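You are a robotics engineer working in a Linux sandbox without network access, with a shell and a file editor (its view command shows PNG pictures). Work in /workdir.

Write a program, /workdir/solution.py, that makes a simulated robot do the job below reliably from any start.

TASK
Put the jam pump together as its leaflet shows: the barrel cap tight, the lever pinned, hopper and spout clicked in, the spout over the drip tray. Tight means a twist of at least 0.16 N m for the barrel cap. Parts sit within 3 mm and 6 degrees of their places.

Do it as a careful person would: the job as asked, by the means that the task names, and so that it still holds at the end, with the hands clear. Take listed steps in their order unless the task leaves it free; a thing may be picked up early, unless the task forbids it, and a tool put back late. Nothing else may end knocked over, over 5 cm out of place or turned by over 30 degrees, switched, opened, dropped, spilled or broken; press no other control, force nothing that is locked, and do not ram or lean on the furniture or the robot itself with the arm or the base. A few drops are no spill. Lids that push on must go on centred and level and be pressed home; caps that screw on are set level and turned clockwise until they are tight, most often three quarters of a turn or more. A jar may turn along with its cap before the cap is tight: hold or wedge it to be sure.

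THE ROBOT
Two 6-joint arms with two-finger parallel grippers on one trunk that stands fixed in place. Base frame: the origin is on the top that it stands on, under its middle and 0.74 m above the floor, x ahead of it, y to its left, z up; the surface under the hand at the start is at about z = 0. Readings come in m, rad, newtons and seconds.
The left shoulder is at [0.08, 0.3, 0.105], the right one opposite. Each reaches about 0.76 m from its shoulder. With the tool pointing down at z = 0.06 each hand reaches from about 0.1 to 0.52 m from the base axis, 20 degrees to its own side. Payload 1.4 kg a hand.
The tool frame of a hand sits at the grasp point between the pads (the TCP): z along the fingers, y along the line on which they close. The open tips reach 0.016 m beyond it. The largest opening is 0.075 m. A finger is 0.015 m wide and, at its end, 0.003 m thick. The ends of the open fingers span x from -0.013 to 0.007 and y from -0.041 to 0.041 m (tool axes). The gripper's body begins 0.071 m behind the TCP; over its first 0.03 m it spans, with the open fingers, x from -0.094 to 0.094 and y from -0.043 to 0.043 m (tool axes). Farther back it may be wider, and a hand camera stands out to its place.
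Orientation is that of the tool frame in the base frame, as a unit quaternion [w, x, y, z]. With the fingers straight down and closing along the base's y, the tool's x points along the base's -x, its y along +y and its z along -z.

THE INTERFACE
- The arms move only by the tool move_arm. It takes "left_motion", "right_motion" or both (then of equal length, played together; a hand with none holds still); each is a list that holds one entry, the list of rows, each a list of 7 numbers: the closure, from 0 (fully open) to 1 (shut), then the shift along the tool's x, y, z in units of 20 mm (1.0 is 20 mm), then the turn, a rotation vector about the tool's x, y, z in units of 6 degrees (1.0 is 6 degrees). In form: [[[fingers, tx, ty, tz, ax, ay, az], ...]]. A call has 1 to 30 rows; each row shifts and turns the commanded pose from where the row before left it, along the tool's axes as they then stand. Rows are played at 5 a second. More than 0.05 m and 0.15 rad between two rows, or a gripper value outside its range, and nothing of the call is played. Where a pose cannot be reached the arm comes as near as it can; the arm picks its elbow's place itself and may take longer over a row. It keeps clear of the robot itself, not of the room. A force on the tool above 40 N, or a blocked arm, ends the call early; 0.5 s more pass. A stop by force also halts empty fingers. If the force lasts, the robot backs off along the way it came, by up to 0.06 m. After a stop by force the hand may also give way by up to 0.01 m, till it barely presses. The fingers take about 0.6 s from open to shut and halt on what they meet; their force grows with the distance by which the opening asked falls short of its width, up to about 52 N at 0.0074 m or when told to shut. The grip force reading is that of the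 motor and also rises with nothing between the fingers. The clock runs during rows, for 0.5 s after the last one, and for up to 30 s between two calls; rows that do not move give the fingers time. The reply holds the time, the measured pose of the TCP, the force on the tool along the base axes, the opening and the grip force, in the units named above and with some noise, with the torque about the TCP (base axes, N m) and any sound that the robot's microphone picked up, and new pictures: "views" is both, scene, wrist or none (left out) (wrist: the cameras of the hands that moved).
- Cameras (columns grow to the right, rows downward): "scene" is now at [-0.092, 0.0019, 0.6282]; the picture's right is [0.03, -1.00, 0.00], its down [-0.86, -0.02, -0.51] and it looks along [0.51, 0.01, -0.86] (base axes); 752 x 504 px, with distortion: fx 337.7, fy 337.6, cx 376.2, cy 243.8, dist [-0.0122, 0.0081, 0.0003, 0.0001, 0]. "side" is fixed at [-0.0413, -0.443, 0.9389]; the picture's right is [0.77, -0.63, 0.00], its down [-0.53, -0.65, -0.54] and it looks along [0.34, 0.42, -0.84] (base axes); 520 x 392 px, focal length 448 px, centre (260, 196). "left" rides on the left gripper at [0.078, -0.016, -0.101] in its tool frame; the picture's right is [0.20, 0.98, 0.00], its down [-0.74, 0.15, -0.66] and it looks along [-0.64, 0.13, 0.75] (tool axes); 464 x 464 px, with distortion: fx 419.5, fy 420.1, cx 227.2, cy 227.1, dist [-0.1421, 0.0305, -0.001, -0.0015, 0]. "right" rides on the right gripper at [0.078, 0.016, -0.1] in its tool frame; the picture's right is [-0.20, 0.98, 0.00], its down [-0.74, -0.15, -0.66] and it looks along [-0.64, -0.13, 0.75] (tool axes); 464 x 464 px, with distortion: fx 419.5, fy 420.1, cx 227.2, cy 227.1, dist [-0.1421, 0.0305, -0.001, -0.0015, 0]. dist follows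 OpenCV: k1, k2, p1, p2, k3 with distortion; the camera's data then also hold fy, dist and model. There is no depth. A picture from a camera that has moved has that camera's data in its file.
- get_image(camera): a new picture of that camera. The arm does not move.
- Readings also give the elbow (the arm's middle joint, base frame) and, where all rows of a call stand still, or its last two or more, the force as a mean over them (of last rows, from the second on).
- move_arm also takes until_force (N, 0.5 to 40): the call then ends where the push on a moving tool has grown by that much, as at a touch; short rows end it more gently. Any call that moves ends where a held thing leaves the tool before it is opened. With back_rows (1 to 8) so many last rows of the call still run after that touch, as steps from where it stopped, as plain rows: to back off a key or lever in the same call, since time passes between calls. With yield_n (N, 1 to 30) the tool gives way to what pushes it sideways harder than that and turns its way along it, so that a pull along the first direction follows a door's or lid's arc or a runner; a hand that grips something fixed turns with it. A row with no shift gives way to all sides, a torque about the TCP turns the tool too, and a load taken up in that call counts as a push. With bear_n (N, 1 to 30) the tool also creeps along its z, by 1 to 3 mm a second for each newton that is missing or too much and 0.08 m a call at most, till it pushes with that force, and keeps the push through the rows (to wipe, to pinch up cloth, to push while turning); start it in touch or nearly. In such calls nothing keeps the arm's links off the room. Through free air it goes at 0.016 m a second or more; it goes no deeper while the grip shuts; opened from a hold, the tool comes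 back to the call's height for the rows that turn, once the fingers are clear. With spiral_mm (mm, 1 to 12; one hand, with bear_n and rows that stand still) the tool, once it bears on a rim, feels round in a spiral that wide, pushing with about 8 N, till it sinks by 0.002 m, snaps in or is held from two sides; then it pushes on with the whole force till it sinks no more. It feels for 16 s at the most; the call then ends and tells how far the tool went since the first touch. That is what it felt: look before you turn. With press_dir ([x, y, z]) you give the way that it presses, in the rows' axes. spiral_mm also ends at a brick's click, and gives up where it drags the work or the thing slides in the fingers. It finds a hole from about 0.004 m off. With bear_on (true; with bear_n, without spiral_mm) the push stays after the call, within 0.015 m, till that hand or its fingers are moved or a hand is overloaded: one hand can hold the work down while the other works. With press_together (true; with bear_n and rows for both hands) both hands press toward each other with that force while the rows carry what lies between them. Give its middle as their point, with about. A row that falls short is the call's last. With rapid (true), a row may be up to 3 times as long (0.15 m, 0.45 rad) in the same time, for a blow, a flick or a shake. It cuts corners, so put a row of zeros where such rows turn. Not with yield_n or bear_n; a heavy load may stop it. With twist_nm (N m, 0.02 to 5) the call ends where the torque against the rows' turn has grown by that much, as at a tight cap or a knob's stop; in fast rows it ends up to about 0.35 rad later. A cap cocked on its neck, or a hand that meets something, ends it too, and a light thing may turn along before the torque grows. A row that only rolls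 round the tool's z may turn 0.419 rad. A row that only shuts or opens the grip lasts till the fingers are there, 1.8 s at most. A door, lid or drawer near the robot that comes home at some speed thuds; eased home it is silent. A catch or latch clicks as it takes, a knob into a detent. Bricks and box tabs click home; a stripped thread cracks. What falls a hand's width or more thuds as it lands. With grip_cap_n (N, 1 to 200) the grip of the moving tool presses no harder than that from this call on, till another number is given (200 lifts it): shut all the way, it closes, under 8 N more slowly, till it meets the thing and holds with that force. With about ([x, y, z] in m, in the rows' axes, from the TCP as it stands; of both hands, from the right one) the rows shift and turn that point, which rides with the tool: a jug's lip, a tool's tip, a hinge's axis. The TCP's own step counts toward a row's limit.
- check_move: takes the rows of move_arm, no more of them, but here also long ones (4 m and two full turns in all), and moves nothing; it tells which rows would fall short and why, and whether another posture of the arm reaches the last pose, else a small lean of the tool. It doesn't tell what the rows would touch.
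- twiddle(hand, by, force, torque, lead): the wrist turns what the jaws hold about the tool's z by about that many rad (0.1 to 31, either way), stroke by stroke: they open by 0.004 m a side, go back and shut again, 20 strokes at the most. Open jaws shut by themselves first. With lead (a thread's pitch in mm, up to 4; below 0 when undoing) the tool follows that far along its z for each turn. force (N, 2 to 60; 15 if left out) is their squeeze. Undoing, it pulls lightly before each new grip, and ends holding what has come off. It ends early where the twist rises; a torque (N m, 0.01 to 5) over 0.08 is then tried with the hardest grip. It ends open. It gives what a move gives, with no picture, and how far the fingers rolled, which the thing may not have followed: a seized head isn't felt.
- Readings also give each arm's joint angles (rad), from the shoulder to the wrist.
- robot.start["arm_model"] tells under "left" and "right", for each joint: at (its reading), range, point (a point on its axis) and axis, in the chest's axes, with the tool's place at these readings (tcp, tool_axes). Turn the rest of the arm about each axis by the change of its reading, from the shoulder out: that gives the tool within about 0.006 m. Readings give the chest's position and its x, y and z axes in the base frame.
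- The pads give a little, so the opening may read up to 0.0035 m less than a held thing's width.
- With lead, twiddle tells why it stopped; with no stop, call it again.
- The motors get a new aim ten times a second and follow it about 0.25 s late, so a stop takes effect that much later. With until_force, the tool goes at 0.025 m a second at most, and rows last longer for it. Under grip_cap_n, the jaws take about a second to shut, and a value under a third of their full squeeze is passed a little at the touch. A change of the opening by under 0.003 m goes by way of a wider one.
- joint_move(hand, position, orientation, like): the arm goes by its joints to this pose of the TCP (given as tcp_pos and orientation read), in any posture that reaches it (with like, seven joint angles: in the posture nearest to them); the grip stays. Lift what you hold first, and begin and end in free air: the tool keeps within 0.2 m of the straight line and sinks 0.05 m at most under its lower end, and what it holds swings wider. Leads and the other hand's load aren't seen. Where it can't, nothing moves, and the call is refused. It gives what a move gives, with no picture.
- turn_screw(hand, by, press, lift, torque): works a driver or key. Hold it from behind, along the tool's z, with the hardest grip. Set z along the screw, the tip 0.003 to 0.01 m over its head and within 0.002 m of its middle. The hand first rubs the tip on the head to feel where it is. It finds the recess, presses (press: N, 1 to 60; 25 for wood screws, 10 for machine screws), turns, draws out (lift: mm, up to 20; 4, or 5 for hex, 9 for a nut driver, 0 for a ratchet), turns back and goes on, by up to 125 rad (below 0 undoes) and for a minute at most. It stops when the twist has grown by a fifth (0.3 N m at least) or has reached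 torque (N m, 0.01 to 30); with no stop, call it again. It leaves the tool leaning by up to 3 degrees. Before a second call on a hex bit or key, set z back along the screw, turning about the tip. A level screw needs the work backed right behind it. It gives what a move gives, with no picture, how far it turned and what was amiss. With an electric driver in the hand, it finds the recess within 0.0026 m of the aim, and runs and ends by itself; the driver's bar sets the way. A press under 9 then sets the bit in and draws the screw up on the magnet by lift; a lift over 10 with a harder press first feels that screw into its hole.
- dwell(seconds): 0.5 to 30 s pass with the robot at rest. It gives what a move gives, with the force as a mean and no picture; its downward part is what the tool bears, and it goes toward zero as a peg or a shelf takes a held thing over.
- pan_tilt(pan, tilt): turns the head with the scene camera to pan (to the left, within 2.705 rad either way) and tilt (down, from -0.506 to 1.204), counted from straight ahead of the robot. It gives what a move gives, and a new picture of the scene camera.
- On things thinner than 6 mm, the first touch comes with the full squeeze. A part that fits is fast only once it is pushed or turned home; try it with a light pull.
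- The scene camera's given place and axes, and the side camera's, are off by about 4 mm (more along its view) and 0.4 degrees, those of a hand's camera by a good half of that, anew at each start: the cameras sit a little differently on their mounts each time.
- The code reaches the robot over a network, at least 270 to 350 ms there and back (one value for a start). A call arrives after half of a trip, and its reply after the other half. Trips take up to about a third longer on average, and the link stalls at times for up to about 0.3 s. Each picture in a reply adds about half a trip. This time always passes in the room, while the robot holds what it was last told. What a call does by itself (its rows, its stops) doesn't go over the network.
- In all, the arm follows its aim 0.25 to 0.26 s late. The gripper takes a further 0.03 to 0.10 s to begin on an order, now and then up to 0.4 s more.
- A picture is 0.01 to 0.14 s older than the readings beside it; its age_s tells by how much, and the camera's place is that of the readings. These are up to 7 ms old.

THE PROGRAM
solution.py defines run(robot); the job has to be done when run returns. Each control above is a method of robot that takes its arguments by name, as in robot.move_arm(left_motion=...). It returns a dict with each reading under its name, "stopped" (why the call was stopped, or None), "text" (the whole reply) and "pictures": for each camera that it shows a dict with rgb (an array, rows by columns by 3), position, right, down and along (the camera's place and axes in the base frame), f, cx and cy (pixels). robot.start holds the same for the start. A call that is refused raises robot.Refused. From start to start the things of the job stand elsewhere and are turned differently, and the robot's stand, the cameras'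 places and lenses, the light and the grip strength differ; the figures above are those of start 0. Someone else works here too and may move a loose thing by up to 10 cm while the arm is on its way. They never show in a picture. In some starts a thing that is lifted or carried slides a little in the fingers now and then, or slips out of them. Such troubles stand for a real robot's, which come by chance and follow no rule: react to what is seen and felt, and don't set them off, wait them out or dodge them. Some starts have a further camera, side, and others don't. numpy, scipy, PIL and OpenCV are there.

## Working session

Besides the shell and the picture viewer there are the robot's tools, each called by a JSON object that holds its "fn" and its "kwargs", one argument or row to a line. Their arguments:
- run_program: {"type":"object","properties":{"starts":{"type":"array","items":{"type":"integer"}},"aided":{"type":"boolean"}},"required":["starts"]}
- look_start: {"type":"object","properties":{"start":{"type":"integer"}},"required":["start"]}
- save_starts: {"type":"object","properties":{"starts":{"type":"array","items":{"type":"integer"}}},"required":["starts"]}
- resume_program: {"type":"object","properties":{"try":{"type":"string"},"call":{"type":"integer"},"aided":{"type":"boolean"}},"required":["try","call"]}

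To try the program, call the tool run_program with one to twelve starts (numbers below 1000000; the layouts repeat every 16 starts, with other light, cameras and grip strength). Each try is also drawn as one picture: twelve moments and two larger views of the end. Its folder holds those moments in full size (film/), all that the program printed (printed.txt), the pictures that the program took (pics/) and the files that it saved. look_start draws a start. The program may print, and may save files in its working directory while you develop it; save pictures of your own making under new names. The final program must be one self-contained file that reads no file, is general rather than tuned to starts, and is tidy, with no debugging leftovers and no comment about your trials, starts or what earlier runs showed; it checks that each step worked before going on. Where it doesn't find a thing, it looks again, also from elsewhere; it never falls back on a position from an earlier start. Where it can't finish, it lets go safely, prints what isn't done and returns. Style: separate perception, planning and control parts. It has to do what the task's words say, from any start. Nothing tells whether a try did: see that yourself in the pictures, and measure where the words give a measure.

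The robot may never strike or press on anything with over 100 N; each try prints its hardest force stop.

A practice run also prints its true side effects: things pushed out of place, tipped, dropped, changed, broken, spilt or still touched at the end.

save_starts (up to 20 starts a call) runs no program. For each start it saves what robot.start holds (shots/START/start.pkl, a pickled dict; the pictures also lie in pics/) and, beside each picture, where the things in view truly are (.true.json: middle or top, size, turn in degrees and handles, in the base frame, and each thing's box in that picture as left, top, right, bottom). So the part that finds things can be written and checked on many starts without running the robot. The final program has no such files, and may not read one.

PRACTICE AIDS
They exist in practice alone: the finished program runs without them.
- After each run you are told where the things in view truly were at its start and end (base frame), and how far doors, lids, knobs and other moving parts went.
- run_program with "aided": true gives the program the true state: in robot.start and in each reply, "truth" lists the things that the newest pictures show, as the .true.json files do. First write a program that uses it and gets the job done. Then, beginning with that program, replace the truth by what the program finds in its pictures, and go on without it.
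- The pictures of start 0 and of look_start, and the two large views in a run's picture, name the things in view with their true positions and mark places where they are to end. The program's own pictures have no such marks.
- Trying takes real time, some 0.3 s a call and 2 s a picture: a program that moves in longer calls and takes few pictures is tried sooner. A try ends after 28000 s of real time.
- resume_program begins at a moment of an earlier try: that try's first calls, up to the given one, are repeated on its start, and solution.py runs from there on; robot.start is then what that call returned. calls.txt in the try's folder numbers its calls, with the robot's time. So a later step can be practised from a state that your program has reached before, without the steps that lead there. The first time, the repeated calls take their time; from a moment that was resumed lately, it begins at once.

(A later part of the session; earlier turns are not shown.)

```bash
cd /workdir && cat src/34_tracking.py && sed -n 150,176p src/22_parts.py && cat dev/hooks.py dev/main1.py && cat dev/snaps.py
```

```text
# ======================================================================================
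# Perception, part 3: following known things in new pictures
# ======================================================================================

LEAST_SUPPORT, CHANCE_SUPPORT, FEW_EDGES = 0.56, 0.42, 45
DROPS = np.arange(0, 22, 3) * MM         # how far a part may slide down in the fingers
FAINT = {"spout": 0.12, "hopper": 0.05}  # so much less is asked of a part that mirrors the table, or is clear


def finger_shape():
    """The sharp edges of the open fingers, as the hand's own camera sees them."""
    s = Shape(1.5)
    for sign in (-1, 1):
        inner = sign * FULL_OPENING / 2 / MM
        tip, knee = (6.35, inner + 2.07 * sign, 16), (8.06, inner + 6.24 * sign, -13.95)
        s.line(tip, knee, trim=2)
        s.line(knee, (9, inner + 20.95 * sign, -51.55), trim=4)
        s.line(tip, (6.35, inner, 16), trim=0.3)
        s.line((6.35, inner, 16), (-7.56, inner, 16), trim=1.5)
        s.line((-7.56, inner, 16), (-42, inner + 0.6 * sign, -30.7), trim=3)
    return s


def gripper_mask(picture, mount, opening, margin=4):
    """The pixels of a wrist picture that the fingers and their rail cover."""
    pieces = [np.array([(x, y, z) for x, z in ((12, -61), (12, -75), (-3, -61)) for y in np.linspace(-70, 70, 15)])]
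    for sign in (-1, 1):
        slices = [np.array([(x, sign * (opening / 2 / MM + y), z)
                            for x, y in ((back, 0), (front, 0), (front, thick), (back, 0.3 * thick))])
                  for z, back, front, thick in FINGER_SLICES]
        pieces += [np.r_[a, b] for a, b in zip(slices, slices[1:])]
    mask = np.zeros(picture.rgb.shape[:2], np.uint8)
    for piece in pieces:
        corners = np.rint(picture.project(apply(inv(mount), piece * MM))).astype(np.int32)
        cv2.fillConvexPoly(mask, cv2.convexHull(corners), 1)
    return cv2.dilate(mask, cv2.getStructuringElement(cv2.MORPH_ELLIPSE, (2 * margin + 1, 2 * margin + 1))) > 0


def bounding_ball(name, placed):
    low, high = SHAPES[name].bounds
    return apply(placed, (low + high) / 2), np.linalg.norm(high - low) / 2


def arms_mask(picture, belief):
    """The pixels that the arms and their loads cover, but for the hand that the camera rides on."""
    grid = np.moveaxis(np.mgrid[1.5:picture.height:4, 1.5:picture.width:4][::-1], 0, -1)
    rays, back = picture.rays(grid), inv(belief.where(picture.camera))
    rays, covered = rays / np.linalg.norm(rays, axis=1, keepdims=True), np.zeros(len(rays), bool)
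    for hand in HANDS:
        centres = arm_spheres(hand, belief.arm(hand).frames(belief.joints[hand]), belief.openings[hand])
        balls, load = list(zip(centres, SPHERE_RADII + 10 * MM)), belief.held(hand)
        balls += [bounding_ball(load, belief.where(load))] if load else []
        centres, radii = zip(*(balls[FOREARM_END:len(centres)] if belief.parents[picture.camera] == hand else balls))
        centres = apply(back, centres)
        covered |= (rays @ centres.T > np.sqrt(np.maximum((centres ** 2).sum(1) - np.square(radii), 0))).any(1)
    return cv2.resize(covered.reshape(grid.shape[:2]).astype(np.float32), (picture.width, picture.height)) > 0.3


def slide_spread(sits, slide, angle):
    """Covariance of a held part that may have slid and pivoted between the pads, from mm and degrees."""
    in_tool = adjoint(inv(sits))
    return in_tool @ spread(np.array([slide, 0.1 * slide + 0.1, slide]), np.array([0.4, 1, 0.3]) * angle) @ in_tool.T


class Tracker:
    """Fits shapes to pictures where the belief expects them, and hands good fits back to it."""

    def __init__(self, belief):
        self.belief = belief

    def occluders(self, camera, name, placed):
        """The things that may stand between the camera and the named one."""
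        back, out = inv(self.belief.where(camera)), []
        middle, radius = bounding_ball(name, placed)
        for other in self.belief.things():
            other_placed = back @ self.belief.where(other)
            other_middle, other_radius = bounding_ball(other, other_placed)
            share = np.clip(other_middle @ middle / (middle @ middle), 0, 1)
            if other != name and np.linalg.norm(other_middle - share * middle) < other_radius + share * radius:
                out.append((SHAPES[other], other_placed, -MM if self.belief.parents[name] == other else MM))
        holder = self.belief.parents[name]
        if holder in HANDS and holder != self.belief.parents[camera]:
            out.append((gripper_shape(self.belief.openings[holder]), back @ self.belief.where(holder), MM))
        return out

    def _floor(self, name, placed):
        """What a fit may be off by, however many edges agree: mostly in depth, most of all for the tray in a hand."""
        share = 0.003 if name == "base" else 0.04 if name == "tray" and self.belief.parents[name] in HANDS else 0.008
        sight = share * np.r_[inv(placed)[:3, 3], 0, 0, 0]
        return spread(0.2, 0.12) + np.outer(sight, sight)

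    def fit(self, picture, name, wider=0.0):
        expected, covariance = self.belief.expect(picture.camera, name)
        return locate(picture, SHAPES[name], expected, covariance + self._floor(name, expected) + wider,
                      self.occluders(picture.camera, name, expected))

    def _accept(self, picture, name, fit, least_points, least_support):
        if fit is None or fit.count < (10 if name == "ball" else least_points) or fit.surprise > 5.5 \
                or fit.support < least_support - FAINT.get(name, 0):
            return None
        self.belief.update(picture.camera, name, fit, self._floor(name, fit.placed))
        return fit

    def follow(self, picture, name, least_points=25, least_support=LEAST_SUPPORT):
        """Returns the fit if the picture shows the thing about where it is believed to be."""
        return self._accept(picture, name, self.fit(picture, name), least_points, least_support)

    def misses(self, picture, name):
        """Whether the picture should show the thing where it is believed to be, and clearly does not."""
        fit = self.fit(picture, name)
        return bool(fit) and fit.count >= 20 and (fit.support < 0.53 - FAINT.get(name, 0) or fit.surprise > 5.5)

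    def _fits_near(self, picture, name, places, covariance):
        """A fit near each of the places in the camera's axes, and its support, which is less for few edges."""
        others = self.occluders(picture.camera, name, places[0])
        fits = [refine(picture, SHAPES[name], placed, placed, covariance + self._floor(name, placed), others)
                for placed in places]
        supports = [np.average((fit.support + FAINT.get(name, 0), CHANCE_SUPPORT), weights=(fit.count, 12))
                    for fit in fits]
        return fits, np.array(supports)

    def fits_on_pump(self, picture, name, places, covariance):
        """Fits a part near each of the places; gives the poses in the base's frame, and their support."""
        base = self.belief.relative(picture.camera, "base")[0]
        fits, supports = self._fits_near(picture, name, base @ places, covariance)
        return inv(base) @ np.array([fit.placed for fit in fits]), supports

    def _follow_drop(self, picture, name):
        """Moves a held part down between the pads if the picture clearly shows it there."""
        belief = self.belief
        down = belief.local(name)[:3, :3].T @ (-belief.where(belief.parents[name])[2, :3] * (1, 0, 1))
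        along = np.pad(np.outer(down, down), (0, 3)) * (2 * MM) ** 2
        expected, covariance = belief.expect(picture.camera, name)
        places = [expected @ pose(drop * down) for drop in DROPS]
        _, supports = self._fits_near(picture, name, places, covariance + along)
        if supports.max() > max(supports[0] + 0.07, LEAST_SUPPORT):
            belief.nudge(name, DROPS[supports.argmax()] * down, along)

    def follow_held(self, picture, name):
        """Follows a held part; it is taken to have slid only where the picture speaks against its staying put."""
        self.belief.loosen(name, slide_spread(self.belief.local(name), 0.2, 0.4))
        self._follow_drop(picture, name)
        fit = self.fit(picture, name)
        if fit and fit.count >= 30 and (fit.support < 0.68 or fit.surprise > 3):
            slide = slide_spread(self.belief.local(name), 3, 7)
            slid = self.fit(picture, name, slide)
            support = np.interp(slid.count / max(0.8 * fit.count, FEW_EDGES), (0, 1), (CHANCE_SUPPORT, slid.support))
            if support > max(fit.support + (0.07 if fit.surprise < 4 else -0.02), 0.58):
                self.belief.loosen(name, slide)
                fit = slid
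        if fit and name != "ball" and fit.count < FEW_EDGES and fit.surprise > 2:
            return None
        return self._accept(picture, name, fit, 25, LEAST_SUPPORT)

    def follow_all(self, picture, but=()):
        """Follows the other things that are well in view and not yet well known."""
        for name in self.belief.things():
            expected, covariance = self.belief.expect(picture.camera, name)
            middle, _ = bounding_ball(name, expected)
            if name not in but and 0.05 < middle[2] < 0.45 and picture.shows(picture.project(middle)) \
                    and np.trace(covariance[:3, :3]) > (0.8 * MM) ** 2:
                self.follow(picture, name, least_points=40, least_support=0.62)

    def follow_fingers(self, picture, hand):
        """Finds how the camera sits on its mount from a picture of the fully open fingers."""
        picture.blocked = np.zeros_like(picture.blocked)
        expected, covariance = self.belief.expect(picture.camera, hand)
        floor = spread(0.3, 0.3)
        fit = locate(picture, finger_shape(), expected, covariance + floor)
        if fit and fit.support > LEAST_SUPPORT and fit.surprise < 4.5:
            self.belief.update(picture.camera, hand, fit, floor)


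def leaflet_shape():
    """Its origin is under the middle of the board's lower edge."""
    s = Shape(6.0)
    corners = [(0, -210, 2), (0, 210, 2), (146, 210, 265), (146, -210, 265)]
    for k in range(4):
        s.line(corners[k - 1], corners[k], trim=3)
    add_board(s, -210, 210)
    return s


SHAPES = {"base": base_shape(), "tray": tray_shape(), "ball": ball_shape(), "cage": cage_shape(),
          "piston": piston_shape(), "cap": cap_shape(), "lever": lever_shape(), "pin": pin_shape(),
          "spout": spout_shape(), "hopper": hopper_shape(), "lid": lid_shape(), "leaflet": leaflet_shape()}


def lying(name, about_x=0.0, about_y=0.0):
    """The pose of a part that has been tipped by such angles, in degrees, and lies on the table round the origin."""
    frame = turn(EY, about_y * DEG) @ turn(EX, about_x * DEG)
    points = apply(frame, np.concatenate([corners for _, corners in SHAPES[name].patches]))
    return shifted(frame, -np.r_[(points.min(0) + points.max(0))[:2] / 2, points[:, 2].min()])


TOPPLED = {"cage": [(0, 116)], "piston": [(0, 97)], "cap": [(0, 180), (0, 90)], "lever": [(90, 0)],
           "pin": [(90, 0)], "spout": [(90, -7.7), (-90, -7.7), (75, -7), (-75, -7), (180, 0)],
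           "hopper": [(0, 71), (0, 180)]}
TOPPLED = {name: [lying(name, *angles) for angles in TOPPLED.get(name, ())] for name in SHAPES}
ROUND_AXIS = {"ball": EZ, "cage": EZ, "piston": EZ, "cap": EZ, "hopper": EZ, "lid": EZ}

# ---------------------------------------------------------------- dev only
import pickle, os, time, traceback, copy
def wrap(angle): return (angle + math.pi) % (2 * math.pi) - math.pi
np.set_printoptions(linewidth=200,suppress=True,precision=1)
NAME={'jam pump base':'base','drip tray':'tray','valve ball':'ball','valve cage':'cage','pump piston':'piston','barrel cap':'cap','pump lever':'lever','hinge pin':'pin','filling spout':'spout','jam hopper':'hopper','hopper lid':'lid'}
def truepose(t):
    n=t['name']; yaw=t['yaw']*DEG; off=0
    if n in('jam pump base','drip tray'): yaw+=np.pi/2
    if n=='pump lever': yaw+=np.pi/2; off=(.0715,0,0)
    if n=='hinge pin': yaw+=np.pi/2; off=(0,-.0055,0)
    if n=='filling spout': yaw+=np.pi/2; off=(.0255,0,0)
    if n=='leaflet': yaw+=np.pi/2; off=(-.0965,0,0)
    return flat_pose(*t['centre'][:2],yaw)@pose(off)
class Rec:
    def __init__(s,robot,n=0): s.robot=robot; s.start=robot.start; s.Refused=robot.Refused; s.n=n; s.f=open('rec.pkl','wb'); pickle.dump((0,'start',{},robot.start),s.f); s.truth={}; s.note(robot.start)
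    def note(s,r):
        for t in r.get('truth') or []: s.truth[NAME.get(t['name'],t['name'])]=t
    def __getattr__(s,k):
        def f(**a):
            if s.n>DEV.get('most',1150): log('GUARD'); raise Halt
            r=getattr(s.robot,k)(**a); s.n+=1; pickle.dump((s.n,k,a,r),s.f); s.f.flush(); s.note(r); DEV['r']=r
            extra=[l for l in r['text'].split('\n') if not l.startswith(('t:','left','right','chest','head','pictures'))]
            if extra or r.get('stopped'): log('   TEXT',' | '.join(extra)[:160])
            return r
        return f
DEV={'log':None,'rec':None,'depth':0}
def log(*a):
    if DEV['log'] is None: DEV['log']=open('log.txt','w')
    print('%4d'%(DEV['rec'].n if DEV['rec'] else 0),*a,file=DEV['log'],flush=True)
def desc(tool,base=np.eye(4)):
    R=base[:3,:3].T@tool[:3,:3]; y=R[:,1]; az=math.atan2(-y[0],y[1]); z=rot(-EZ*az)@R[:,2]
    return '%d/%d%s'%(round(az/DEG),round(math.atan2(z[0],-z[2])/DEG),'' if abs(y[2])<.02 else '/%d'%round(math.asin(y[2])/DEG))
def p6(F): v=log6(F); return '%s %s'%(v[:3]*1000,v[3:]/DEG)
def wrapm(cls,name):
    def deco(g):
        orig=getattr(cls,name); setattr(cls,name,lambda s,*a,**k: g(orig,s,*a,**k))
    return deco
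def centre(b,name):
    lo,hi=SHAPES[name].bounds; return apply(b.where(name),(-.0255,0,.0205) if name=='spout' else (lo+hi)/2)
def relerr(b,name):
    "belief minus truth of the part's middle, less the same for the base, in base axes"
    T=DEV['rec'].truth if DEV['rec'] else {}
    if name not in T or 'base' not in T or 'base' not in b.parents: return ''
    e=centre(b,name)-T[name]['centre']; return 'vs truth %s'%(b.where('base')[:3,:3].T@(e-(name!='base')*(centre(b,'base')-T['base']['centre'])*(1,1,0))*1000)
@wrapm(Tracker,'_accept')
def _(o,s,p,name,f,*a):
    b=s.belief; e,c=b.expect(p.camera,name); r=o(s,p,name,f,*a)
    pickle.dump((DEV['rec'].n if DEV['rec'] else 0,p.camera,name,e,f and f.placed,bool(r)),DEV.setdefault('fitfile',None) or DEV.update(fitfile=open('fits.pkl','wb')) or DEV['fitfile']); DEV['fitfile'].flush()
    log('     fit',p.camera[0],name,'OK ' if r else 'BAD',f and 'sup %.2f n %d sur %.1f d %s'%(f.support,f.count,f.surprise,p6(inv(e)@f.placed)),relerr(b,name))
    return r
@wrapm(Arm,'settle')
def _(o,s,tool,point=np.zeros(3),*a,**k):
    n=DEV['rec'].n; o(s,tool,point,*a,**k); log('    settle %d calls'%(DEV['rec'].n-n),(apply(s.tool,point)-apply(tool,point))*1000,'%.2f deg'%(gap(s.tool,tool)[1]/DEG),'sag',(s.lag.mean[:,0]/DEG*10).round(),'play',(s.lag.mean[:,1]/DEG*10).round())
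@wrapm(Arm,'bear')
def _(o,s,tool,point,force,*a):
    r=o(s,tool,point,force,*a); B=s.belief.where('base'); log('    bear F%.1f'%np.linalg.norm(force),'at',apply(inv(B)@r,point)*1000,'off',B[:3,:3].T@(apply(r,point)-apply(tool,point))*1000,'rot',B[:3,:3].T@r[:3,:3]@rotvec(inv(tool)@r)/DEG,'Fread',B[:3,:3].T@DEV['r'][s.hand+'_contact_force'],'w %.1f'%(s.width*1000),'Tz %.2f'%DEV['r'][s.hand+'_ft_torque'][2]); return r
@wrapm(Arm,'shut')
def _(o,s,f,w):
    r=o(s,f,w); log('    shut w %.1f F %.1f'%(s.width*1000,DEV['r'][s.hand+'_grasp_force']),r); return r
@wrapm(Hands,'route')
def _(o,s,h,g):
    t=time.time(); r=o(s,h,g); log('    route',h,r and len(r),'%.1fs'%(time.time()-t)); return r
@wrapm(Job,'_next_move')
def _(o,s,st):
    t=time.time(); m=o(s,st); log('  MOVE',m.step.name,'%.2f'%m.rating,m.hand,m.grasp is not None and (desc(m.tool(s.belief.where(m.step.name))),m.grasp[:3,3]*1000),m.rest is not None and (m.rest[:2,3]*1000,round(yaw_of(m.rest)/DEG)),'' if m.carries else 'PINCH' if m.meeting is None else 'MEET '+p6(m.meeting),'%.1fs'%(time.time()-t)); return m
def terr(name,F):
    T=DEV['rec'].truth if DEV['rec'] else {}
    if name not in T: return ''
    lo,hi=SHAPES[name].bounds; return 'err %.0f tilt %.0f/%s'%(np.linalg.norm(apply(F,(lo+hi)/2)-T[name]['centre'])*1000,tilt_of(F)/DEG,T[name].get('tilt'))+('' if name in ROUND_AXIS else ' yaw %.0f'%(wrap(yaw_of(F)-yaw_of(truepose(T[name])))/DEG))
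@wrapm(Finder,'_convinces')
def _(o,s,seen):
    r=o(s,seen); log('   sight',seen.name,'%.2f'%seen.score,'YES' if r else 'no ','close' if seen.is_close else 'far',terr(seen.name,seen.frame)); return r
@wrapm(Finder,'scan')
def _(o,s,p):
    t=time.time(); o(s,p); log('  scan',p.camera,'missing',s.missing,'%.1fs'%(time.time()-t))
@wrapm(Finder,'focus')
def _(o,s):
    r=o(s); log('  focus',r*1000); return r
@wrapm(Finder,'lose')
def _(o,s,n):
    log('  LOSE',n,DEV['rec'].truth.get(n)); o(s,n)
@wrapm(Finder,'shows_ball')
def _(o,s,p):
    r=o(s,p); log('   ball shows',r); return r
@wrapm(Tracker,'misses')
def _(o,s,p,n):
    f=s.fit(p,n); r=o(s,p,n); log('   misses',n,r,f and 'sup %.2f n %d sur %.1f'%(f.support,f.count,f.surprise)); return r
@wrapm(Scout,'inspect')
def _(o,s,st,*a):
    r=o(s,st,*a); log('  INSPECT',st.name,r,np.array(st.misfit(s.belief.local(st.name)))*(1000,1000,1/DEG),truemis(st)); return r
@wrapm(Scout,'_seating')
def _(o,s,p,st,sl):
    r=o(s,p,st,sl); log('   seating',st.name,r is not None and '%.2f'%r,'slant %.2f'%s._slant(st,s.belief.where(p.camera)[:3,3]),np.array(st.misfit(s.belief.local(st.name)))*(1000,1000,1/DEG),relerr(s.belief,st.name)); return r
def truemis(st):
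    T=DEV['rec'].truth
    if st.name not in T: return ''
    B=truepose(T['base']); lo,hi=SHAPES[st.name].bounds; t=T[st.name]
    return 'TRUE off %s tilt %s'%((apply(inv(B),t['centre'])-apply(st.home,(lo+hi)/2))*1000,t.get('tilt'))+('' if st.name in ROUND_AXIS else ' yaw %.0f'%(wrap(yaw_of(truepose(t))-yaw_of(B))/DEG))
_oldinit=Trouble.__init__
def _tinit(s,*a): _oldinit(s,*a); log('TROUBLE',*a)
Trouble.__init__=_tinit
@wrapm(Hands,'push')
def _(o,s,h,*a):
    n=s.belief.held(h); log('   push',n,desc(s.arms[h].tool,s.belief.where('base')),'in hand',p6(s.belief.local(n)),relerr(s.belief,n)); o(s,h,*a)
@wrapm(Hands,'insert')
def _(o,s,h,st):
    r=o(s,h,st); log('   inserted',st.name,'short %.1f'%(r*1000),DEV['rec'].truth.get(st.name,{}).get('foot_top_z')); return r
@wrapm(Arm,'sweep')
def _(o,s,tools,*a,**k):
    y=s.tool; r=o(s,tools,*a,**k); log('    sweep %d rows %.0f deg'%(len(tools),gap(y,s.tool)[1]/DEG),'F',DEV['r'][s.hand+'_contact_force'],'Tz',s.twist,'z %.1f'%(s.tool[2,3]*1000)); return r
def checkpoint(J,tag):
    L=J.link; lens={h:{k:v for k,v in vars(p).items() if k not in('tone','_edge_maps','rgb')} for h,p in J.scout.lenses.items()}
    pickle.dump((DEV['rec'].n,vars(J.belief),{h:(a.aim,a.closure,a.least_width,vars(a.lag)) for h,a in L.arms.items()},[(sh.bounds,F) for sh,F in J.planner.clutter],
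                 {k:getattr(J.finder,k) for k in('area','cells','chances','upset')},lens,[st.name for st in J.to_do]),open('ck_%s.pkl'%tag,'wb')); log('CHECKPOINT',tag,'cpu %.0f'%time.process_time())
def restore(J,ck):
    vars(J.belief).update(ck[1]); vars(J.finder).update(ck[4]); J.finder.upset=dict(J.finder.upset) if isinstance(J.finder.upset,dict) else {}; J.to_do=[STEP[n] for n in ck[6]]
    for h,(aim,cl,lw,lag) in ck[2].items(): a=J.link.arms[h]; a.aim,a.closure,a.least_width=aim,cl,lw; vars(a.lag).update(lag)
    for (lo,hi),F in ck[3]: sh=Shape(); sh.box(*np.c_[lo,hi].ravel()*1000); J.planner.clutter.append((sh,F))
    for h,d in ck[5].items(): p=Picture.__new__(Picture); vars(p).update(d); J.scout.lenses[h]=p
@wrapm(Finder,'scan')
def _(o,s,p):
    T=DEV['rec'].truth; b=s.belief
    pickle.dump(dict(n=DEV['rec'].n,cam=p.camera,data=DEV['r']['pictures'][p.camera.split()[0]],blocked=np.packbits(p.blocked),camera=b.where(p.camera),area=s.area,things={n:b.where(n) for n in b.things()},truth=copy.deepcopy(T),missing=s.missing),open('scan_%03d.pkl'%DEV['rec'].n,'wb')); o(s,p)
# ---- injected drops (cfg drops={start:[names]})
import random
@wrapm(Arm,'follow')
def _(o,s,way):
    n=s.belief.held(s.hand); st=int(re.search(r'start(\d+)',os.getcwd())[1]) if 'start' in os.getcwd() else -1
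    todo=DEV.setdefault('drops',list(DEV.get('cfg',{}).get('drops',{}).get(st,())))
    if n in todo and s.grips: todo.remove(n); DEV['drop']=random.Random(st*100+len(n)+len(todo)).randint(3,13)
    try: return o(s,way)
    finally:
        if DEV.pop('drop',None) is not None: todo.append(n)
@wrapm(Arm,'play')
def _(o,s,aims,**k):
    left=DEV.get('drop')
    if left is None: return o(s,aims,**k)
    if left>len(aims): DEV['drop']-=len(aims); return o(s,aims,**k)
    DEV.pop('drop'); part=(list(aims)+[aims[-1]]*3)[:left+2]; steps=s._steps(part)/np.repeat([ROW_SHIFT,ROW_TURN],3); c=float(np.clip(1-(s.width+.012)/.075,0,1))
    rows=[[1.0 if i<left-1 else c,*map(float,x)] for i,x in enumerate(steps)]+[[c]+[0.]*6]*2+[[1.0]+[0.]*6]*4
    s.link.call('move_arm',**{s.hand+'_motion':[rows]}); s.aim=part[-1].copy(); log('  INJECTED DROP',s.belief.held(s.hand),'at',s.tool[:3,3]*1000,'over base',apply(inv(s.belief.where('base')),s.tool[:3,3])*1000)
    return o(s,[s.aim])
@wrapm(Scout,'_study')
def _(o,s,st):
    a=terr(st.name,s.belief.where(st.name)); o(s,st); log('  STUDY',st.name,a,'->',terr(st.name,s.belief.where(st.name)))
class Halt(Exception): pass
def run(robot):
    cfg=DEV['cfg']=eval(open('/workdir/dev/cfg.txt').read()); ck=cfg.get('ck') and pickle.load(open('/workdir/runs/%s/ck_%s.pkl'%cfg['ck'],'rb'))
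    rec=DEV['rec']=Rec(robot,ck[0] if ck else 0); DEV['r']=robot.start; J=Job(rec)
    if ck: restore(J,ck); J.scout.wake=lambda:None; J.scout.survey=lambda:True
    persist=J._persist
    def p(action):
        if isinstance(action,functools.partial):
            name=J.to_do[0].name; checkpoint(J,name)
            if name=='tray':
                for n in J.belief.things(): log('   belief',n,terr(n,J.belief.where(n)))
                log('   clutter',[(tuple((F[:2,3]*1000).round()),tuple((sh.bounds[1]*(2000,2000,1000)).round())) for sh,F in J.planner.clutter].__repr__().replace('np.float64','').replace('.0',''))
            if cfg.get('stop')==name: raise Halt
            if cfg.get('before'): exec(open('/workdir/dev/'+cfg['before']).read(),globals()); before(J,name)
            log('STEP',name)
        persist(action)
    J._persist=p
    try: J.run(); log('END',[st.name for st in J.to_do],[truemis(st) for st in STEPS])
    except Halt: pass
    except Exception: log(traceback.format_exc()); print('CRASH')
"snaps(run) -> (call, hand, stack, belief, picture, truth so far)"
from dev.scans import *
def snaps(run):
    R={n:r for n,k,a,r in read(run)}; f=open(f'/workdir/runs/{run}/snaps.pkl','rb'); T={}; seen=-1
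    while True:
        try: n,h,stack,v=pickle.load(f)
        except EOFError: return
        for m in range(seen+1,n+1):
            for t in R.get(m,{}).get('truth') or []: T[NAME.get(t['name'],t['name'])]=t
        seen=n; b=Belief.__new__(Belief); vars(b).update(v)
        class L:
            def __call__(s,n=n,h=h,b=b):
                p=Picture(R[n]['pictures'][h],h+' camera'); p.blocked=gripper_mask(p,b.local(p.camera),b.openings[h]); return p
        yield n,h,stack,b,L(),dict(T)
def middle(name,F):
    lo,hi=SHAPES[name].bounds; return apply(F,(-.0255,0,.0205) if name=='spout' else (lo+hi)/2)
def runs(pat): return [r.split('/')[-1] for r in sorted(glob.glob('/workdir/runs/'+pat))]
np.set_printoptions(linewidth=200,suppress=True,precision=1)
```

```bash
cd /workdir && grep -v "fit \|settle" runs/023_start125/log.txt | cut -c1-200 | head -110
```

```text
   4     route left 1 0.0s
   5     route right 1 0.0s
   8    sight lid 1.74 YES far err 2 tilt 0/0
   8    sight hopper 1.25 YES far err 2 tilt 0/0
   8    sight lever 1.15 no  far err 3 tilt 0/0 yaw 1
   8    sight tray 1.54 YES far err 2 tilt 0/0 yaw -0
   8    sight cap 1.78 YES far err 3 tilt 0/0
   8    sight piston 1.37 YES far err 4 tilt 0/0
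   8    sight spout 0.93 no  far err 435 tilt 0/0 yaw 10
   8    sight pin 1.59 YES far err 3 tilt 0/90 yaw -3
   8   scan scene camera missing ['lever', 'spout', 'cage', 'ball'] 37.1s
   9    sight lever 1.71 YES far err 3 tilt 0/0 yaw 0
   9   scan scene camera missing ['spout', 'cage', 'ball'] 8.1s
  10   scan scene camera missing ['spout', 'cage', 'ball'] 3.0s
  10     route left 1 0.1s
  12     route left 1 0.0s
  14     route left 1 0.0s
  16     route left 1 0.0s
  18     route left 2 0.2s
  21     route left 1 0.0s
  23     route left 1 0.0s
  24     route right 1 0.2s
  26     route right 1 0.0s
  28     route right 1 0.1s
  30     route right 1 0.0s
  32     route right 1 0.0s
  34     route right 2 0.1s
  37   focus [ 84.  462.1   8. ]
  37     route right 1 0.0s
  38     route left 1 0.0s
  41    sight spout 0.63 no  close err 230 tilt 0/0 yaw -90
  41    sight cage 1.76 YES close err 4 tilt 0/0
  41   scan left camera missing ['spout', 'ball'] 2.3s
  41   focus [133.1 337.9  19.4]
  41     route left 1 0.0s
  43     route right 1 0.1s
  46    sight spout 0.92 no  far err 281 tilt 0/0 yaw 29
  46   scan right camera missing ['spout', 'ball'] 0.9s
  46   focus [ 94.9 726.5  19.4]
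  46     route right 1 0.0s
  48     route left 1 0.0s
  50   scan left camera missing ['spout', 'ball'] 1.5s
  50   focus [409.  137.1   8. ]
  50     route left 1 0.0s
  52   scan left camera missing ['spout', 'ball'] 0.8s
  52   focus [409.  262.1   8. ]
  52     route left 1 0.0s
  54   scan left camera missing ['spout', 'ball'] 0.2s
  54   focus [409.   37.1   8. ]
  54     route left 1 0.0s
  55     route right 1 0.0s
  57   scan right camera missing ['spout', 'ball'] 2.3s
  57   focus [-116.   -37.9    8. ]
  57     route right None 5.4s
  57     route right None 6.6s
  57     route right 5 3.1s
  63   scan right camera missing ['spout', 'ball'] 0.2s
  63   focus [409.  337.1   8. ]
  63     route right None 4.9s
  63 TROUBLE the right arm finds no free way
  63     route right None 7.2s
  63 TROUBLE the right arm finds no free way
  63     route right None 4.2s
  63 TROUBLE the right arm finds no free way
  63     route right None 3.6s
  63 TROUBLE the right arm finds no free way
  63     route right None 4.3s
  63 TROUBLE the right arm finds no free way
  63     route right None 4.2s
  63 TROUBLE the right arm finds no free way
  63     route right None 4.6s
  63 TROUBLE the right arm finds no free way
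  63     route right None 5.8s
  63 TROUBLE the right arm finds no free way
  63     route right None 4.0s
  63 TROUBLE the right arm finds no free way
  63     route right None 3.0s
  63 TROUBLE the right arm finds no free way
  63     route right None 3.5s
  63 TROUBLE the right arm finds no free way
  63 END ['tray', 'ball', 'cage', 'piston', 'cap', 'lever', 'pin', 'spout', 'hopper', 'lid'] ['TRUE off [-237.1   39.1  -10.2] tilt 0 yaw 78', 'TRUE off [-41.9 214.2 -60. ] tilt 0', 'TRUE off [-226.8 
```

```bash
cd /workdir && awk '$1>=440 && $1<=560' runs/023_start115/log.txt | grep -v "fit \|misses" | cut -c1-220 | head -100; echo; awk '$1>=625 && $1<=660' runs/023_start114/log.txt | grep -v "misses" | cut -c1-220 | head -50
```

```text
 442     sweep 1 rows 0 deg F [2.9, -0.9, 1.8] Tz 0.01 z 119.1
 444     settle 2 calls [-0.4 -0.1  0.9] 0.15 deg sag [-1. -1.  4. -4. -2. -1.] play [1. 3. 2. 1. 1. 1.]
 445     shut w 48.6 F 16.6 True
 446     sweep 1 rows 0 deg F [-0.7, 0.6, 3.7] Tz -0.05 z 117.8
 449     sweep 1 rows 0 deg F [1.1, -0.4, 1.1] Tz 0.02 z 119.0
 450     settle 1 calls [-0.6 -0.3  0.8] 0.08 deg sag [-1.  0.  1. -1.  0. -1.] play [1. 3. 2. 2. 1. 1.]
 451     shut w 48.6 F 17.5 True
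 452     sweep 1 rows 0 deg F [2.0, -0.8, 2.6] Tz -0.06 z 118.2
 456     sweep 1 rows 0 deg F [0.0, -0.5, -0.2] Tz -0.02 z 119.9
 459     settle 3 calls [-0.8  0.   0.9] 0.16 deg sag [-1. -1.  7. -7. -0. -2.] play [1. 3. 4. 3. 1. 1.]
 460     shut w 48.6 F 16.2 True
 461     sweep 1 rows 0 deg F [-2.2, 0.9, 2.2] Tz -0.01 z 116.8
 464     sweep 1 rows 0 deg F [-0.9, 1.1, -1.4] Tz 0.02 z 119.4
 467     settle 3 calls [-0.1  0.4  0.9] 0.10 deg sag [-1.  0.  3. -4.  0.  0.] play [1. 3. 4. 4. 1. 1.]
 468     shut w 48.9 F 16.4 True
 469     sweep 1 rows 0 deg F [1.8, -0.8, 3.6] Tz -0.01 z 113.9
 472     sweep 1 rows 1 deg F [-1.5, 1.4, -1.2] Tz 0.0 z 121.4
 474     settle 2 calls [-0.5  0.4  0.6] 0.23 deg sag [-0.  1.  2. -2. -1. -1.] play [1. 3. 5. 4. 1. 2.]
 475     shut w 48.9 F 15.4 True
 476     sweep 1 rows 0 deg F [-1.3, 1.7, 0.2] Tz 0.0 z 113.4
 479     sweep 1 rows 1 deg F [-0.7, 0.6, 0.5] Tz -0.02 z 116.8
 481     settle 2 calls [-0.5  0.8 -0.1] 0.25 deg sag [ 0. -2.  2. -5.  0.  0.] play [1. 3. 5. 5. 1. 2.]
 482     shut w 48.6 F 16.3 True
 483    TEXT stopped in row 1 (left hand): the torque grew by the amount asked; the commanded pose is now the measured one
 483     sweep 1 rows 1 deg F [0.4, 0.2, 0.1] Tz 0.04 z 117.9
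 487     sweep 1 rows 0 deg F [-3.6, 1.6, -0.8] Tz 0.02 z 118.1
 490     settle 3 calls [-0.8  0.5  0.5] 0.19 deg sag [-0.  2. -3. -1. -1. -0.] play [1. 3. 4. 4. 1. 1.]
 491     shut w 48.6 F 44.6 True
 492     bear F2.0 at [  4.8 -52.7  99.2] off [-0.5 -0.6  0.2] rot [-0.  -0.1 -1.3] Fread [-0.2 -0.1  3.1] w 48.6 Tz 0.06
 493     bear F2.0 at [  4.8 -52.5  99.3] off [-0.5 -0.4  0.3] rot [-0.1 -0.2 -1.4] Fread [-0.6 -1.   2.2] w 48.6 Tz 0.06
 494     bear F2.0 at [  4.7 -52.8  99.2] off [-0.6 -0.7  0.2] rot [-0.1 -0.2 -1.3] Fread [-1.2 -0.7  3. ] w 48.6 Tz 0.04
 495     bear F2.0 at [  4.9 -52.5  99.2] off [-0.4 -0.4  0.2] rot [-0.  -0.1 -1.7] Fread [-2.7  0.8  1.3] w 48.6 Tz 0.09
 496     bear F2.0 at [  4.9 -52.4  99.3] off [-0.4 -0.3  0.3] rot [-0.  -0.1 -1.9] Fread [-2.   1.5  0.9] w 48.6 Tz 0.08
 497     bear F2.0 at [  4.7 -52.4  99.2] off [-0.6 -0.3  0.2] rot [-0.2 -0.  -1.7] Fread [-3.1  2.   1.1] w 48.6 Tz 0.15
 498     bear F2.0 at [  4.4 -52.5  99.2] off [-0.9 -0.4  0.2] rot [-0.1  0.  -2. ] Fread [-3.2  2.1 -0.4] w 48.6 Tz 0.19
 498 TROUBLE the left arm does not reach
 499 TROUBLE the left arm does not reach
 502   MOVE cap 1.60 left ('-43/25', array([-4.9,  0. , 20.5])) False  0.2s
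 503     route left 3 0.1s
 509     settle 1 calls [ 0.1  0.5 -0.7] 0.15 deg sag [ 1.  2.  0.  3. -0.  0.] play [1. 3. 4. 4. 2. 1.]
 515     settle 5 calls [-1.9  1.4 -1.3] 0.57 deg sag [ 0. -0. -2.  2. -0.  0.] play [1. 2. 2. 3. 1. 0.]
 516     shut w 49.7 F 16.3 True
 517    push cap -46/24 in hand [ 0.3 -0.  20.8] [   0.  -155.6    0.1] vs truth [ 0.4 -0.4  0.7]
 518     bear F0.0 at [  4.  -52.5  99.4] off [-1.3 -0.4  3. ] rot [-0.2 -0.2 -0.6] Fread [0.8 0.7 1.2] w 49.7 Tz -0.06
 519     bear F2.5 at [  5.2 -51.5  99.3] off [-0.1  0.6  2.9] rot [-0.3 -0.2 -0.4] Fread [0.1 0.6 6.2] w 49.7 Tz -0.10
 520     bear F4.0 at [  4.4 -52.8  99.6] off [-0.9 -0.7  3.3] rot [-0.3 -0.3 -0.6] Fread [ 1.7 -0.2  6. ] w 49.7 Tz -0.07
 522    inserted cap short -5.9 [0.099, 0.117]
 523     sweep 12 rows 42 deg F [-1.7, -0.8, 0.9] Tz 0.32 z 116.3
 526     sweep 7 rows 42 deg F [-1.7, 1.0, -1.4] Tz -0.02 z 118.0
 528     settle 2 calls [-1.   0.5 -0.5] 0.02 deg sag [ 0.  2. -4.  2. -0.  0.] play [1. 3. 3. 3. 1. 0.]
 529     shut w 49.4 F 44.8 True
 530     bear F2.0 at [  4.2 -52.3  98.4] off [-1.1 -0.2 -0.6] rot [ 0.3  0.3 -0.4] Fread [-0.5 -0.3  1.4] w 49.4 Tz 0.54
 531     bear F2.0 at [  4.3 -52.1  98.5] off [-1.   0.  -0.5] rot [0.2 0.2 0.2] Fread [ 0.7 -0.7  2.7] w 49.4 Tz 0.44
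 532     bear F2.0 at [  4.3 -52.1  98.5] off [-1.   0.  -0.5] rot [0.2 0.2 0.1] Fread [ 0.3 -0.7  2.7] w 49.4 Tz 0.40
 534     settle 0 calls [-0.1 -0.2 -0.1] 0.13 deg sag [0. 0. 0. 0. 0. 0.] play [1. 3. 3. 3. 1. 0.]
 536    seating cap 0.39 slant 0.69 [-6.1  0.6  0.5] vs truth [ 0.3 -0.9  0.3]
 536   INSPECT cap True [-6.1  0.6  0.5] TRUE off [-1.   0.8  0. ] tilt 0
 536 CHECKPOINT lever cpu 121
 536 STEP lever
 537   MOVE lever 1.24 left ('-49/40', array([-63.2,   0. ,  19.8])) False  0.1s
 538     route left 2 0.1s
 545     settle 3 calls [ 1.4 -1.4  2.2] 0.18 deg sag [-0. -2.  2. -5.  1.  2.] play [1. 3. 1. 2. 1. 1.]
 549     settle 3 calls [-0.6 -0.1  1. ] 0.26 deg sag [-0. -2.  4. -3.  1. -0.] play [1. 3. 1. 2. 1. 1.]
 550     shut w 11.9 F 46.4 True
 552     route left 1 0.0s
 558     settle 3 calls [ 0.  -0.3 -2.4] 0.53 deg sag [ 1. -7. -4. -9.  6.  1.] play [1. 3. 1. 2. 2. 0.]
 560     settle 1 calls [-0.3  0.1 -1.2] 0.26 deg sag [ 1. -7. -4. -9.  6.  1.] play [1. 3. 1. 2. 2. 0.]

 625   INJECTED DROP spout at [ 405.1 -143.3  129.3] over base [  43.7 -166.9  129. ]
 626 TROUBLE the spout slipped out of the right hand
 627   LOSE spout {'name': 'filling spout', 'centre': [0.401, -0.233, 0.008], 'size': [0.022, 0.073, 0.041], 'yaw': 36.0, 'tilt': 90, 'foot_top_z': [-0.008, 0.023]}
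 628     route right 1 0.0s
 630    sight spout 1.35 no  far err 4 tilt 79/90 yaw -89
 630   scan scene camera missing ['spout'] 5.2s
 631   scan scene camera missing ['spout'] 1.5s
 632   scan scene camera missing ['spout'] 0.4s
 632   focus [ 402.8 -229.2    7.1]
 632     route right 1 0.0s
 635      fit r base BAD None vs truth [0.9 3.4 0.2]
 635   scan right camera missing ['spout'] 0.5s
 635   focus [ 402.8 -229.2    7.1]
 635     route right 1 0.0s
 637      fit r base OK  sup 0.59 n 117 sur 3.1 d [ 1.8 -3.4 -0.8] [-0.2  0.1 -0.3] vs truth [0.9 3.4 0.2]
 637    sight spout 1.20 YES close err 7 tilt 80/90 yaw -87
 637      fit r spout OK  sup 0.64 n 204 sur 0.6 d [0.  0.2 0.2] [-0.6 -0.3  2.2] vs truth [ 1.4  0.7 -3.7]
 637   scan right camera missing [] 3.2s
 637   MOVE spout 0.52 left ('-54/40', array([ 3.4, 11.4, -2.7])) False PINCH 4.2s
 638     route right 1 0.0s
 639     route left 2 0.8s
 643      fit l spout OK  sup 0.69 n 182 sur 3.8 d [2.7 1.6 4.3] [10.8 -3.3 -9.4] vs truth [ 2.7 -0.5 -1.5]
 643 TROUBLE the left arm does not reach
 646   MOVE spout 0.50 right ('35/20', array([-43.5,  15.3,  31.9])) False PINCH 2.3s
 647     route left 3 0.9s
 650     route right 1 0.0s
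 653      fit r spout OK  sup 0.73 n 185 sur 1.7 d [-1.4  1.7 -2.5] [ 2.2  3.  -4.4] vs truth [1.9 0.3 0.8]
 653      fit r leaflet BAD sup 0.96 n 10 sur 0.2 d [ 0.1 -0.2  0.1] [ 0.   0.  -0.1] vs truth [-2.9  0.8 -0.5]
 654     settle 1 calls [0.  1.  0.1] 0.08 deg sag [-1.  0.  1. -1.  0. -1.] play [0. 3. 2. 1. 0. 1.]
 655      fit r spout OK  sup 0.72 n 140 sur 1.1 d [ 0.2  0.2 -0. ] [ 0.2  0.1 -0.5] vs truth [1.9 0.3 1.1]
 659     settle 4 calls [-0.  -0.2  0.2] 0.31 deg sag [ 1.  0. -1. -0.  0.  1.] play [1. 3. 1. 1. 1. 1.]
 660     shut w 5.2 F 36.7 True
```

```bash
cd /workdir && awk '$1>=300 && $1<=442' runs/023_start115/log.txt | grep -v "fit \|misses\|settle" | cut -c1-200 | head -70; grep -c "sweep 1 rows" runs/02[0-3]*/log.txt | grep -v ":0"
```

```text
 300     bear F0.0 at [  5.5 -51.4 111.3] off [ 0.2  0.7 -0.3] rot [0.1 0.2 0.1] Fread [ 0.6 -1.3 -0.9] w 9.2 Tz 0.04
 301     bear F0.0 at [  4.8 -51.9 107.5] off [-0.5  0.2 -0.8] rot [0.  0.2 0.1] Fread [ 0.3 -1.1  1.4] w 9.2 Tz 0.00
 302     bear F0.0 at [  5.  -51.7 103.9] off [-0.3  0.4 -0.6] rot [0.1 0.3 0.1] Fread [ 0.3 -1.3  0.2] w 9.2 Tz 0.01
 303     bear F0.0 at [  5.  -52.2  96. ] off [-0.3 -0.1  0.1] rot [0.1 0.3 0. ] Fread [ 0.3 -0.  -0.4] w 9.2 Tz -0.02
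 304     bear F0.0 at [  5.1 -52.2  88.3] off [-0.2 -0.1  0.3] rot [0.1 0.2 0.1] Fread [0.1 0.3 0.6] w 9.2 Tz -0.02
 305     bear F0.0 at [  4.7 -52.2  78.9] off [-0.6 -0.1 -1.3] rot [0.1 0.2 0. ] Fread [ 1.5 -0.9 -0.9] w 9.2 Tz 0.00
 306     bear F0.0 at [  4.4 -51.6  70.1] off [-0.9  0.5 -0.9] rot [0.1 0.2 0.1] Fread [ 1.1 -1.1  0.3] w 9.2 Tz -0.01
 307     bear F0.0 at [  4.6 -51.5  64. ] off [-0.7  0.6 -3.1] rot [0.1 0.2 0.1] Fread [0.3 0.1 0.1] w 9.2 Tz 0.00
 308     bear F0.0 at [  3.9 -52.1  60.2] off [-1.4 -0.  -0.8] rot [0.1 0.2 0. ] Fread [ 2.  -1.1  0.6] w 9.2 Tz -0.02
 309     bear F0.0 at [  4.9 -52.3  59.9] off [-0.4 -0.2  2.7] rot [-0.3 -0.2  0. ] Fread [-0.  -0.6  2.1] w 9.2 Tz -0.01
 310     bear F2.5 at [  5.6 -52.3  59.6] off [ 0.3 -0.2  2.7] rot [-0.3 -0.3  0. ] Fread [-0.2  0.3  4.1] w 9.2 Tz 0.03
 311     bear F5.0 at [  6.  -52.4  60. ] off [ 0.7 -0.3  3.3] rot [-0.3 -0.6  0.2] Fread [-1.2  1.   4.7] w 9.2 Tz 0.04
 312     bear F7.5 at [  6.  -53.1  60.3] off [ 0.7 -1.   3.4] rot [-0.4 -0.4  0. ] Fread [-0.8 -0.2  8. ] w 9.2 Tz -0.01
 313     bear F8.0 at [  6.4 -52.7  60.2] off [ 1.1 -0.6  2.9] rot [-0.3 -0.5  0. ] Fread [ 0.1 -0.5 10.1] w 9.2 Tz 0.01
 315    inserted piston short -0.3 [0.06, 0.14]
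 319    seating piston 0.30 slant 0.79 [0.2 0.2 0.2] vs truth [0.8 0.3 0.5]
 319   INSPECT piston True [0.2 0.2 0.2] TRUE off [-1.  -0.2  0. ] tilt 0
 319 CHECKPOINT cap cpu 103
 319 STEP cap
 320   MOVE cap 1.59 right ('15/35', array([-7.1,  0. , 20.1])) False  0.2s
 321     route left 1 0.0s
 322     route right 1 0.0s
 332     shut w 49.7 F 16.5 True
 334     route right 2 0.1s
 335    TEXT heard: thud
 335   INJECTED DROP cap at [393.3 -24.6 186. ] over base [  20.7 -143.9  185.7]
 336 TROUBLE the cap slipped out of the right hand
 337   LOSE cap {'name': 'barrel cap', 'centre': [0.395, -0.038, 0.009], 'size': [0.05, 0.05, 0.018], 'yaw': 128.0, 'tilt': 0, 'foot_top_z': [0.0, 0.018]}
 338     route right 1 0.0s
 340    sight cap 1.79 no  far err 3 tilt 0/0
 340   scan scene camera missing ['cap'] 1.6s
 341   scan scene camera missing ['cap'] 0.4s
 342    sight cap 1.77 no  far err 3 tilt 0/0
 342   scan scene camera missing ['cap'] 1.3s
 342   focus [395.8 -35.    9. ]
 342     route left 1 0.0s
 345    sight cap 1.76 YES close err 3 tilt 0/0
 345   scan left camera missing [] 1.3s
 345   MOVE cap 1.61 left ('-45/25', array([-4.9,  0. , 20.5])) False  0.2s
 346     route left 3 0.2s
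 355     shut w 49.4 F 18.0 True
 357     route left 2 0.1s
 369    push cap -45/25 in hand [ 2.8  0.1 18.9] [   0.  -154.9    0.5] vs truth [ 1.  -0.7  0.2]
 370     bear F0.0 at [  5.3 -50.8 128.9] off [ 0.   1.3 -2. ] rot [0.2 0.4 0.2] Fread [-2.8  1.5 -2.9] w 49.4 Tz 0.03
 371     bear F0.0 at [  4.3 -51.6 125.8] off [-1.   0.5 -0.1] rot [0.2 0.1 0. ] Fread [ 1.2 -0.8 -1.8] w 49.4 Tz -0.01
 372     bear F0.0 at [  5.8 -51.6 123.8] off [0.5 0.5 0.9] rot [ 0.1 -0.1  0.1] Fread [-0.2 -0.6 -0.5] w 49.4 Tz 0.03
 373     bear F0.0 at [  4.6 -51.6 119.9] off [-0.7  0.5 -0.9] rot [ 0.2 -0.   0.1] Fread [ 1.8 -0.2 -1.5] w 49.4 Tz 0.00
 374     bear F0.0 at [  5.5 -51.8 116.7] off [ 0.2  0.3 -0.2] rot [ 0.  -0.1  0.1] Fread [ 0.1 -0.7 -1.2] w 49.4 Tz -0.01
 375     bear F0.0 at [  5.2 -52.2 115.4] off [-0.1 -0.1  1.7] rot [ 0.  -0.1  0.1] Fread [-0.4 -0.9 -0.8] w 49.4 Tz 0.03
 376     bear F0.0 at [  5.2 -51.7 113.7] off [-0.1  0.4  1.3] rot [ 0.1 -0.   0.1] Fread [ 0.1 -1.  -1.5] w 49.4 Tz 0.01
 377     bear F0.0 at [  6.2 -51.8 112.8] off [0.9 0.3 2. ] rot [ 0.1 -0.1  0.1] Fread [ 0.4  1.1 -0.6] w 49.4 Tz 0.00
 378     bear F0.0 at [  5.2 -52.1 109.5] off [-0.1 -0.  -0.2] rot [ 0.  -0.1  0.1] Fread [ 1.5 -2.1 -0.1] w 49.4 Tz -0.02
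 379     bear F0.0 at [  4.8 -52.7 106.2] off [-0.5 -0.6 -0.4] rot [ 0.3  0.  -0. ] Fread [-2.4  1.6 -2.2] w 49.4 Tz -0.01
 380     bear F0.0 at [  4.6 -52.7 105.4] off [-0.7 -0.6  2.3] rot [ 0.1 -0.  -0. ] Fread [ 3.1 -1.7  0.7] w 49.4 Tz -0.06
 381     bear F2.5 at [  5.6 -52.3 105.2] off [ 0.3 -0.2  2.8] rot [-0.  -0.1  0.1] Fread [-1.7  2.   2.3] w 49.4 Tz 0.01
 382     bear F4.0 at [  5.3 -53.2 105.5] off [-0.  -1.1  3.4] rot [-0.1 -0.2 -0. ] Fread [ 1.9 -0.3  6.7] w 49.4 Tz -0.01
 384    inserted cap short -0.0 [0.105, 0.123]
 385     sweep 12 rows 44 deg F [-0.6, -0.3, 3.3] Tz 0.06 z 122.9
 386     sweep 8 rows 32 deg F [-0.8, 0.6, 1.8] Tz 0.0 z 122.6
 389     sweep 21 rows 140 deg F [-1.0, 2.3, -0.8] Tz -0.01 z 122.3
 391     shut w 49.7 F 16.5 True
 392     sweep 12 rows 44 deg F [1.8, -0.5, 2.9] Tz 0.05 z 123.2
 393     sweep 12 rows 48 deg F [-0.2, 0.9, 1.8] Tz 0.04 z 122.4
 394     sweep 12 rows 48 deg F [-2.7, 2.3, 0.0] Tz 0.02 z 122.2
 397     sweep 21 rows 140 deg F [-1.6, 1.7, -1.7] Tz -0.02 z 122.0
 398     shut w 48.9 F 15.5 True
 399     sweep 12 rows 44 deg F [-1.0, 0.0, 1.6] Tz 0.09 z 120.6
 400     sweep 12 rows 48 deg F [-0.3, -0.2, 1.8] Tz 0.02 z 120.3
 401     sweep 12 rows 48 deg F [2.9, -0.9, 2.8] Tz 0.05 z 120.1
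 405     sweep 21 rows 140 deg F [-1.7, 0.5, -1.3] Tz 0.03 z 121.6
runs/020_start66/log.txt:1
runs/020_start70/log.txt:1
runs/020_start72/log.txt:1
runs/020_start74/log.txt:2
runs/020_start76/log.txt:1
runs/021_start80/log.txt:1
runs/021_start85/log.txt:1
runs/021_start88/log.txt:1
runs/021_start91/log.txt:1
runs/022_start102/log.txt:1
runs/022_start105/log.txt:1
runs/022_start106/log.txt:1
runs/022_start108/log.txt:1
runs/022_start109/log.txt:1
runs/022_start97/log.txt:1
runs/023_start114/log.txt:1
runs/023_start115/log.txt:13
runs/023_start120/log.txt:1
runs/023_start122/log.txt:1
runs/023_start123/log.txt:1
```

```bash
cd /workdir && awk '$1>=405 && $1<=442' runs/023_start115/log.txt | grep -v "misses" | cut -c1-200 | head -50; grep -h "MOVE cap" runs/02[0-3]*/log.txt | awk '{print $4,$5,$6}' | sort | uniq -c | sort -k3 | head -70
```

```text
 405     sweep 21 rows 140 deg F [-1.7, 0.5, -1.3] Tz 0.03 z 121.6
 405     settle 0 calls [ 0.3  0.8 -0.1] 0.09 deg sag [0. 0. 0. 0. 0. 0.] play [1. 3. 1. 0. 1. 1.]
 406     shut w 49.7 F 17.2 True
 407     sweep 12 rows 43 deg F [0.3, 0.2, 2.7] Tz 0.06 z 121.0
 408     sweep 12 rows 49 deg F [-3.2, 0.7, 1.9] Tz 0.03 z 120.6
 409     sweep 12 rows 48 deg F [-4.6, 2.0, 0.1] Tz 0.05 z 120.0
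 413     sweep 21 rows 140 deg F [-1.1, 1.8, -0.5] Tz 0.01 z 120.2
 413     settle 0 calls [-0.2 -0.1 -0.6] 0.09 deg sag [0. 0. 0. 0. 0. 0.] play [1. 3. 1. 0. 1. 1.]
 414     shut w 49.4 F 11.9 True
 415     sweep 12 rows 44 deg F [-1.1, 0.7, 1.1] Tz 0.05 z 120.0
 416     sweep 12 rows 48 deg F [-1.2, 0.3, 2.4] Tz 0.05 z 119.5
 417     sweep 12 rows 48 deg F [-1.7, 0.3, 1.8] Tz 0.05 z 119.6
 420     sweep 21 rows 140 deg F [-1.2, 2.0, -0.9] Tz 0.0 z 120.0
 420     settle 0 calls [ 0.1 -0.6 -0. ] 0.07 deg sag [0. 0. 0. 0. 0. 0.] play [1. 3. 1. 0. 1. 1.]
 421     shut w 49.4 F 15.6 True
 422     sweep 12 rows 43 deg F [2.3, -1.7, 3.1] Tz 0.07 z 119.3
 423     sweep 12 rows 48 deg F [-0.5, -0.5, 3.4] Tz 0.05 z 118.8
 424     sweep 12 rows 49 deg F [-4.2, 1.9, 1.6] Tz 0.03 z 118.2
 427     sweep 21 rows 140 deg F [-1.1, 0.8, -1.3] Tz -0.03 z 120.0
 428     settle 1 calls [-0.7 -0.4  0.8] 0.12 deg sag [-0. -0.  1. -2.  0. -0.] play [1. 3. 2. 1. 1. 1.]
 429     shut w 49.7 F 16.3 True
 430     sweep 12 rows 44 deg F [-0.1, 0.0, 3.7] Tz 0.06 z 119.7
 431     sweep 12 rows 48 deg F [-2.6, 0.9, 2.3] Tz 0.09 z 119.1
 432     sweep 12 rows 49 deg F [-2.2, 1.1, 2.4] Tz 0.05 z 118.9
 435     sweep 21 rows 140 deg F [-1.0, 2.2, -0.1] Tz -0.05 z 119.1
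 435     settle 0 calls [ 0.3 -0.5  0.7] 0.04 deg sag [0. 0. 0. 0. 0. 0.] play [1. 3. 2. 1. 1. 1.]
 436     shut w 48.9 F 16.4 True
 437     sweep 12 rows 44 deg F [0.7, -0.1, 3.1] Tz 0.03 z 118.2
 438     sweep 12 rows 48 deg F [-0.9, -0.3, 2.3] Tz 0.02 z 117.7
 439     sweep 12 rows 48 deg F [-2.6, -0.3, 1.5] Tz 0.02 z 117.3
 442     sweep 1 rows 0 deg F [2.9, -0.9, 1.8] Tz 0.01 z 119.1
      3 1.48 left ('-120/40',
      1 1.61 left ('-26/79/-75',
      1 1.60 left ('-43/25',
      1 1.61 left ('-45/25',
      1 1.25 left ('-60/-155/-2',
      2 1.61 left ('-60/25',
      1 1.60 left ('-60/30',
      1 1.19 left ('120/-145/2',
      1 1.58 left ('64/-67/-35',
      1 1.58 right ('-15/20',
      2 1.60 right ('-15/25',
      2 1.61 right ('-30/25',
      3 1.52 right ('-30/30',
      1 1.60 right ('-75/25',
      3 1.55 right ('-90/25',
      5 1.60 right ('0/25',
      6 1.60 right ('15/25',
      2 1.59 right ('15/30',
      3 1.59 right ('15/35',
      1 1.60 right ('30/25',
      2 1.60 right ('30/30',
      3 1.59 right ('30/30',
      1 1.58 right ('30/35',
      1 1.25 right ('31/10',
      1 1.24 right ('41/40',
      3 1.59 right ('45/25',
```

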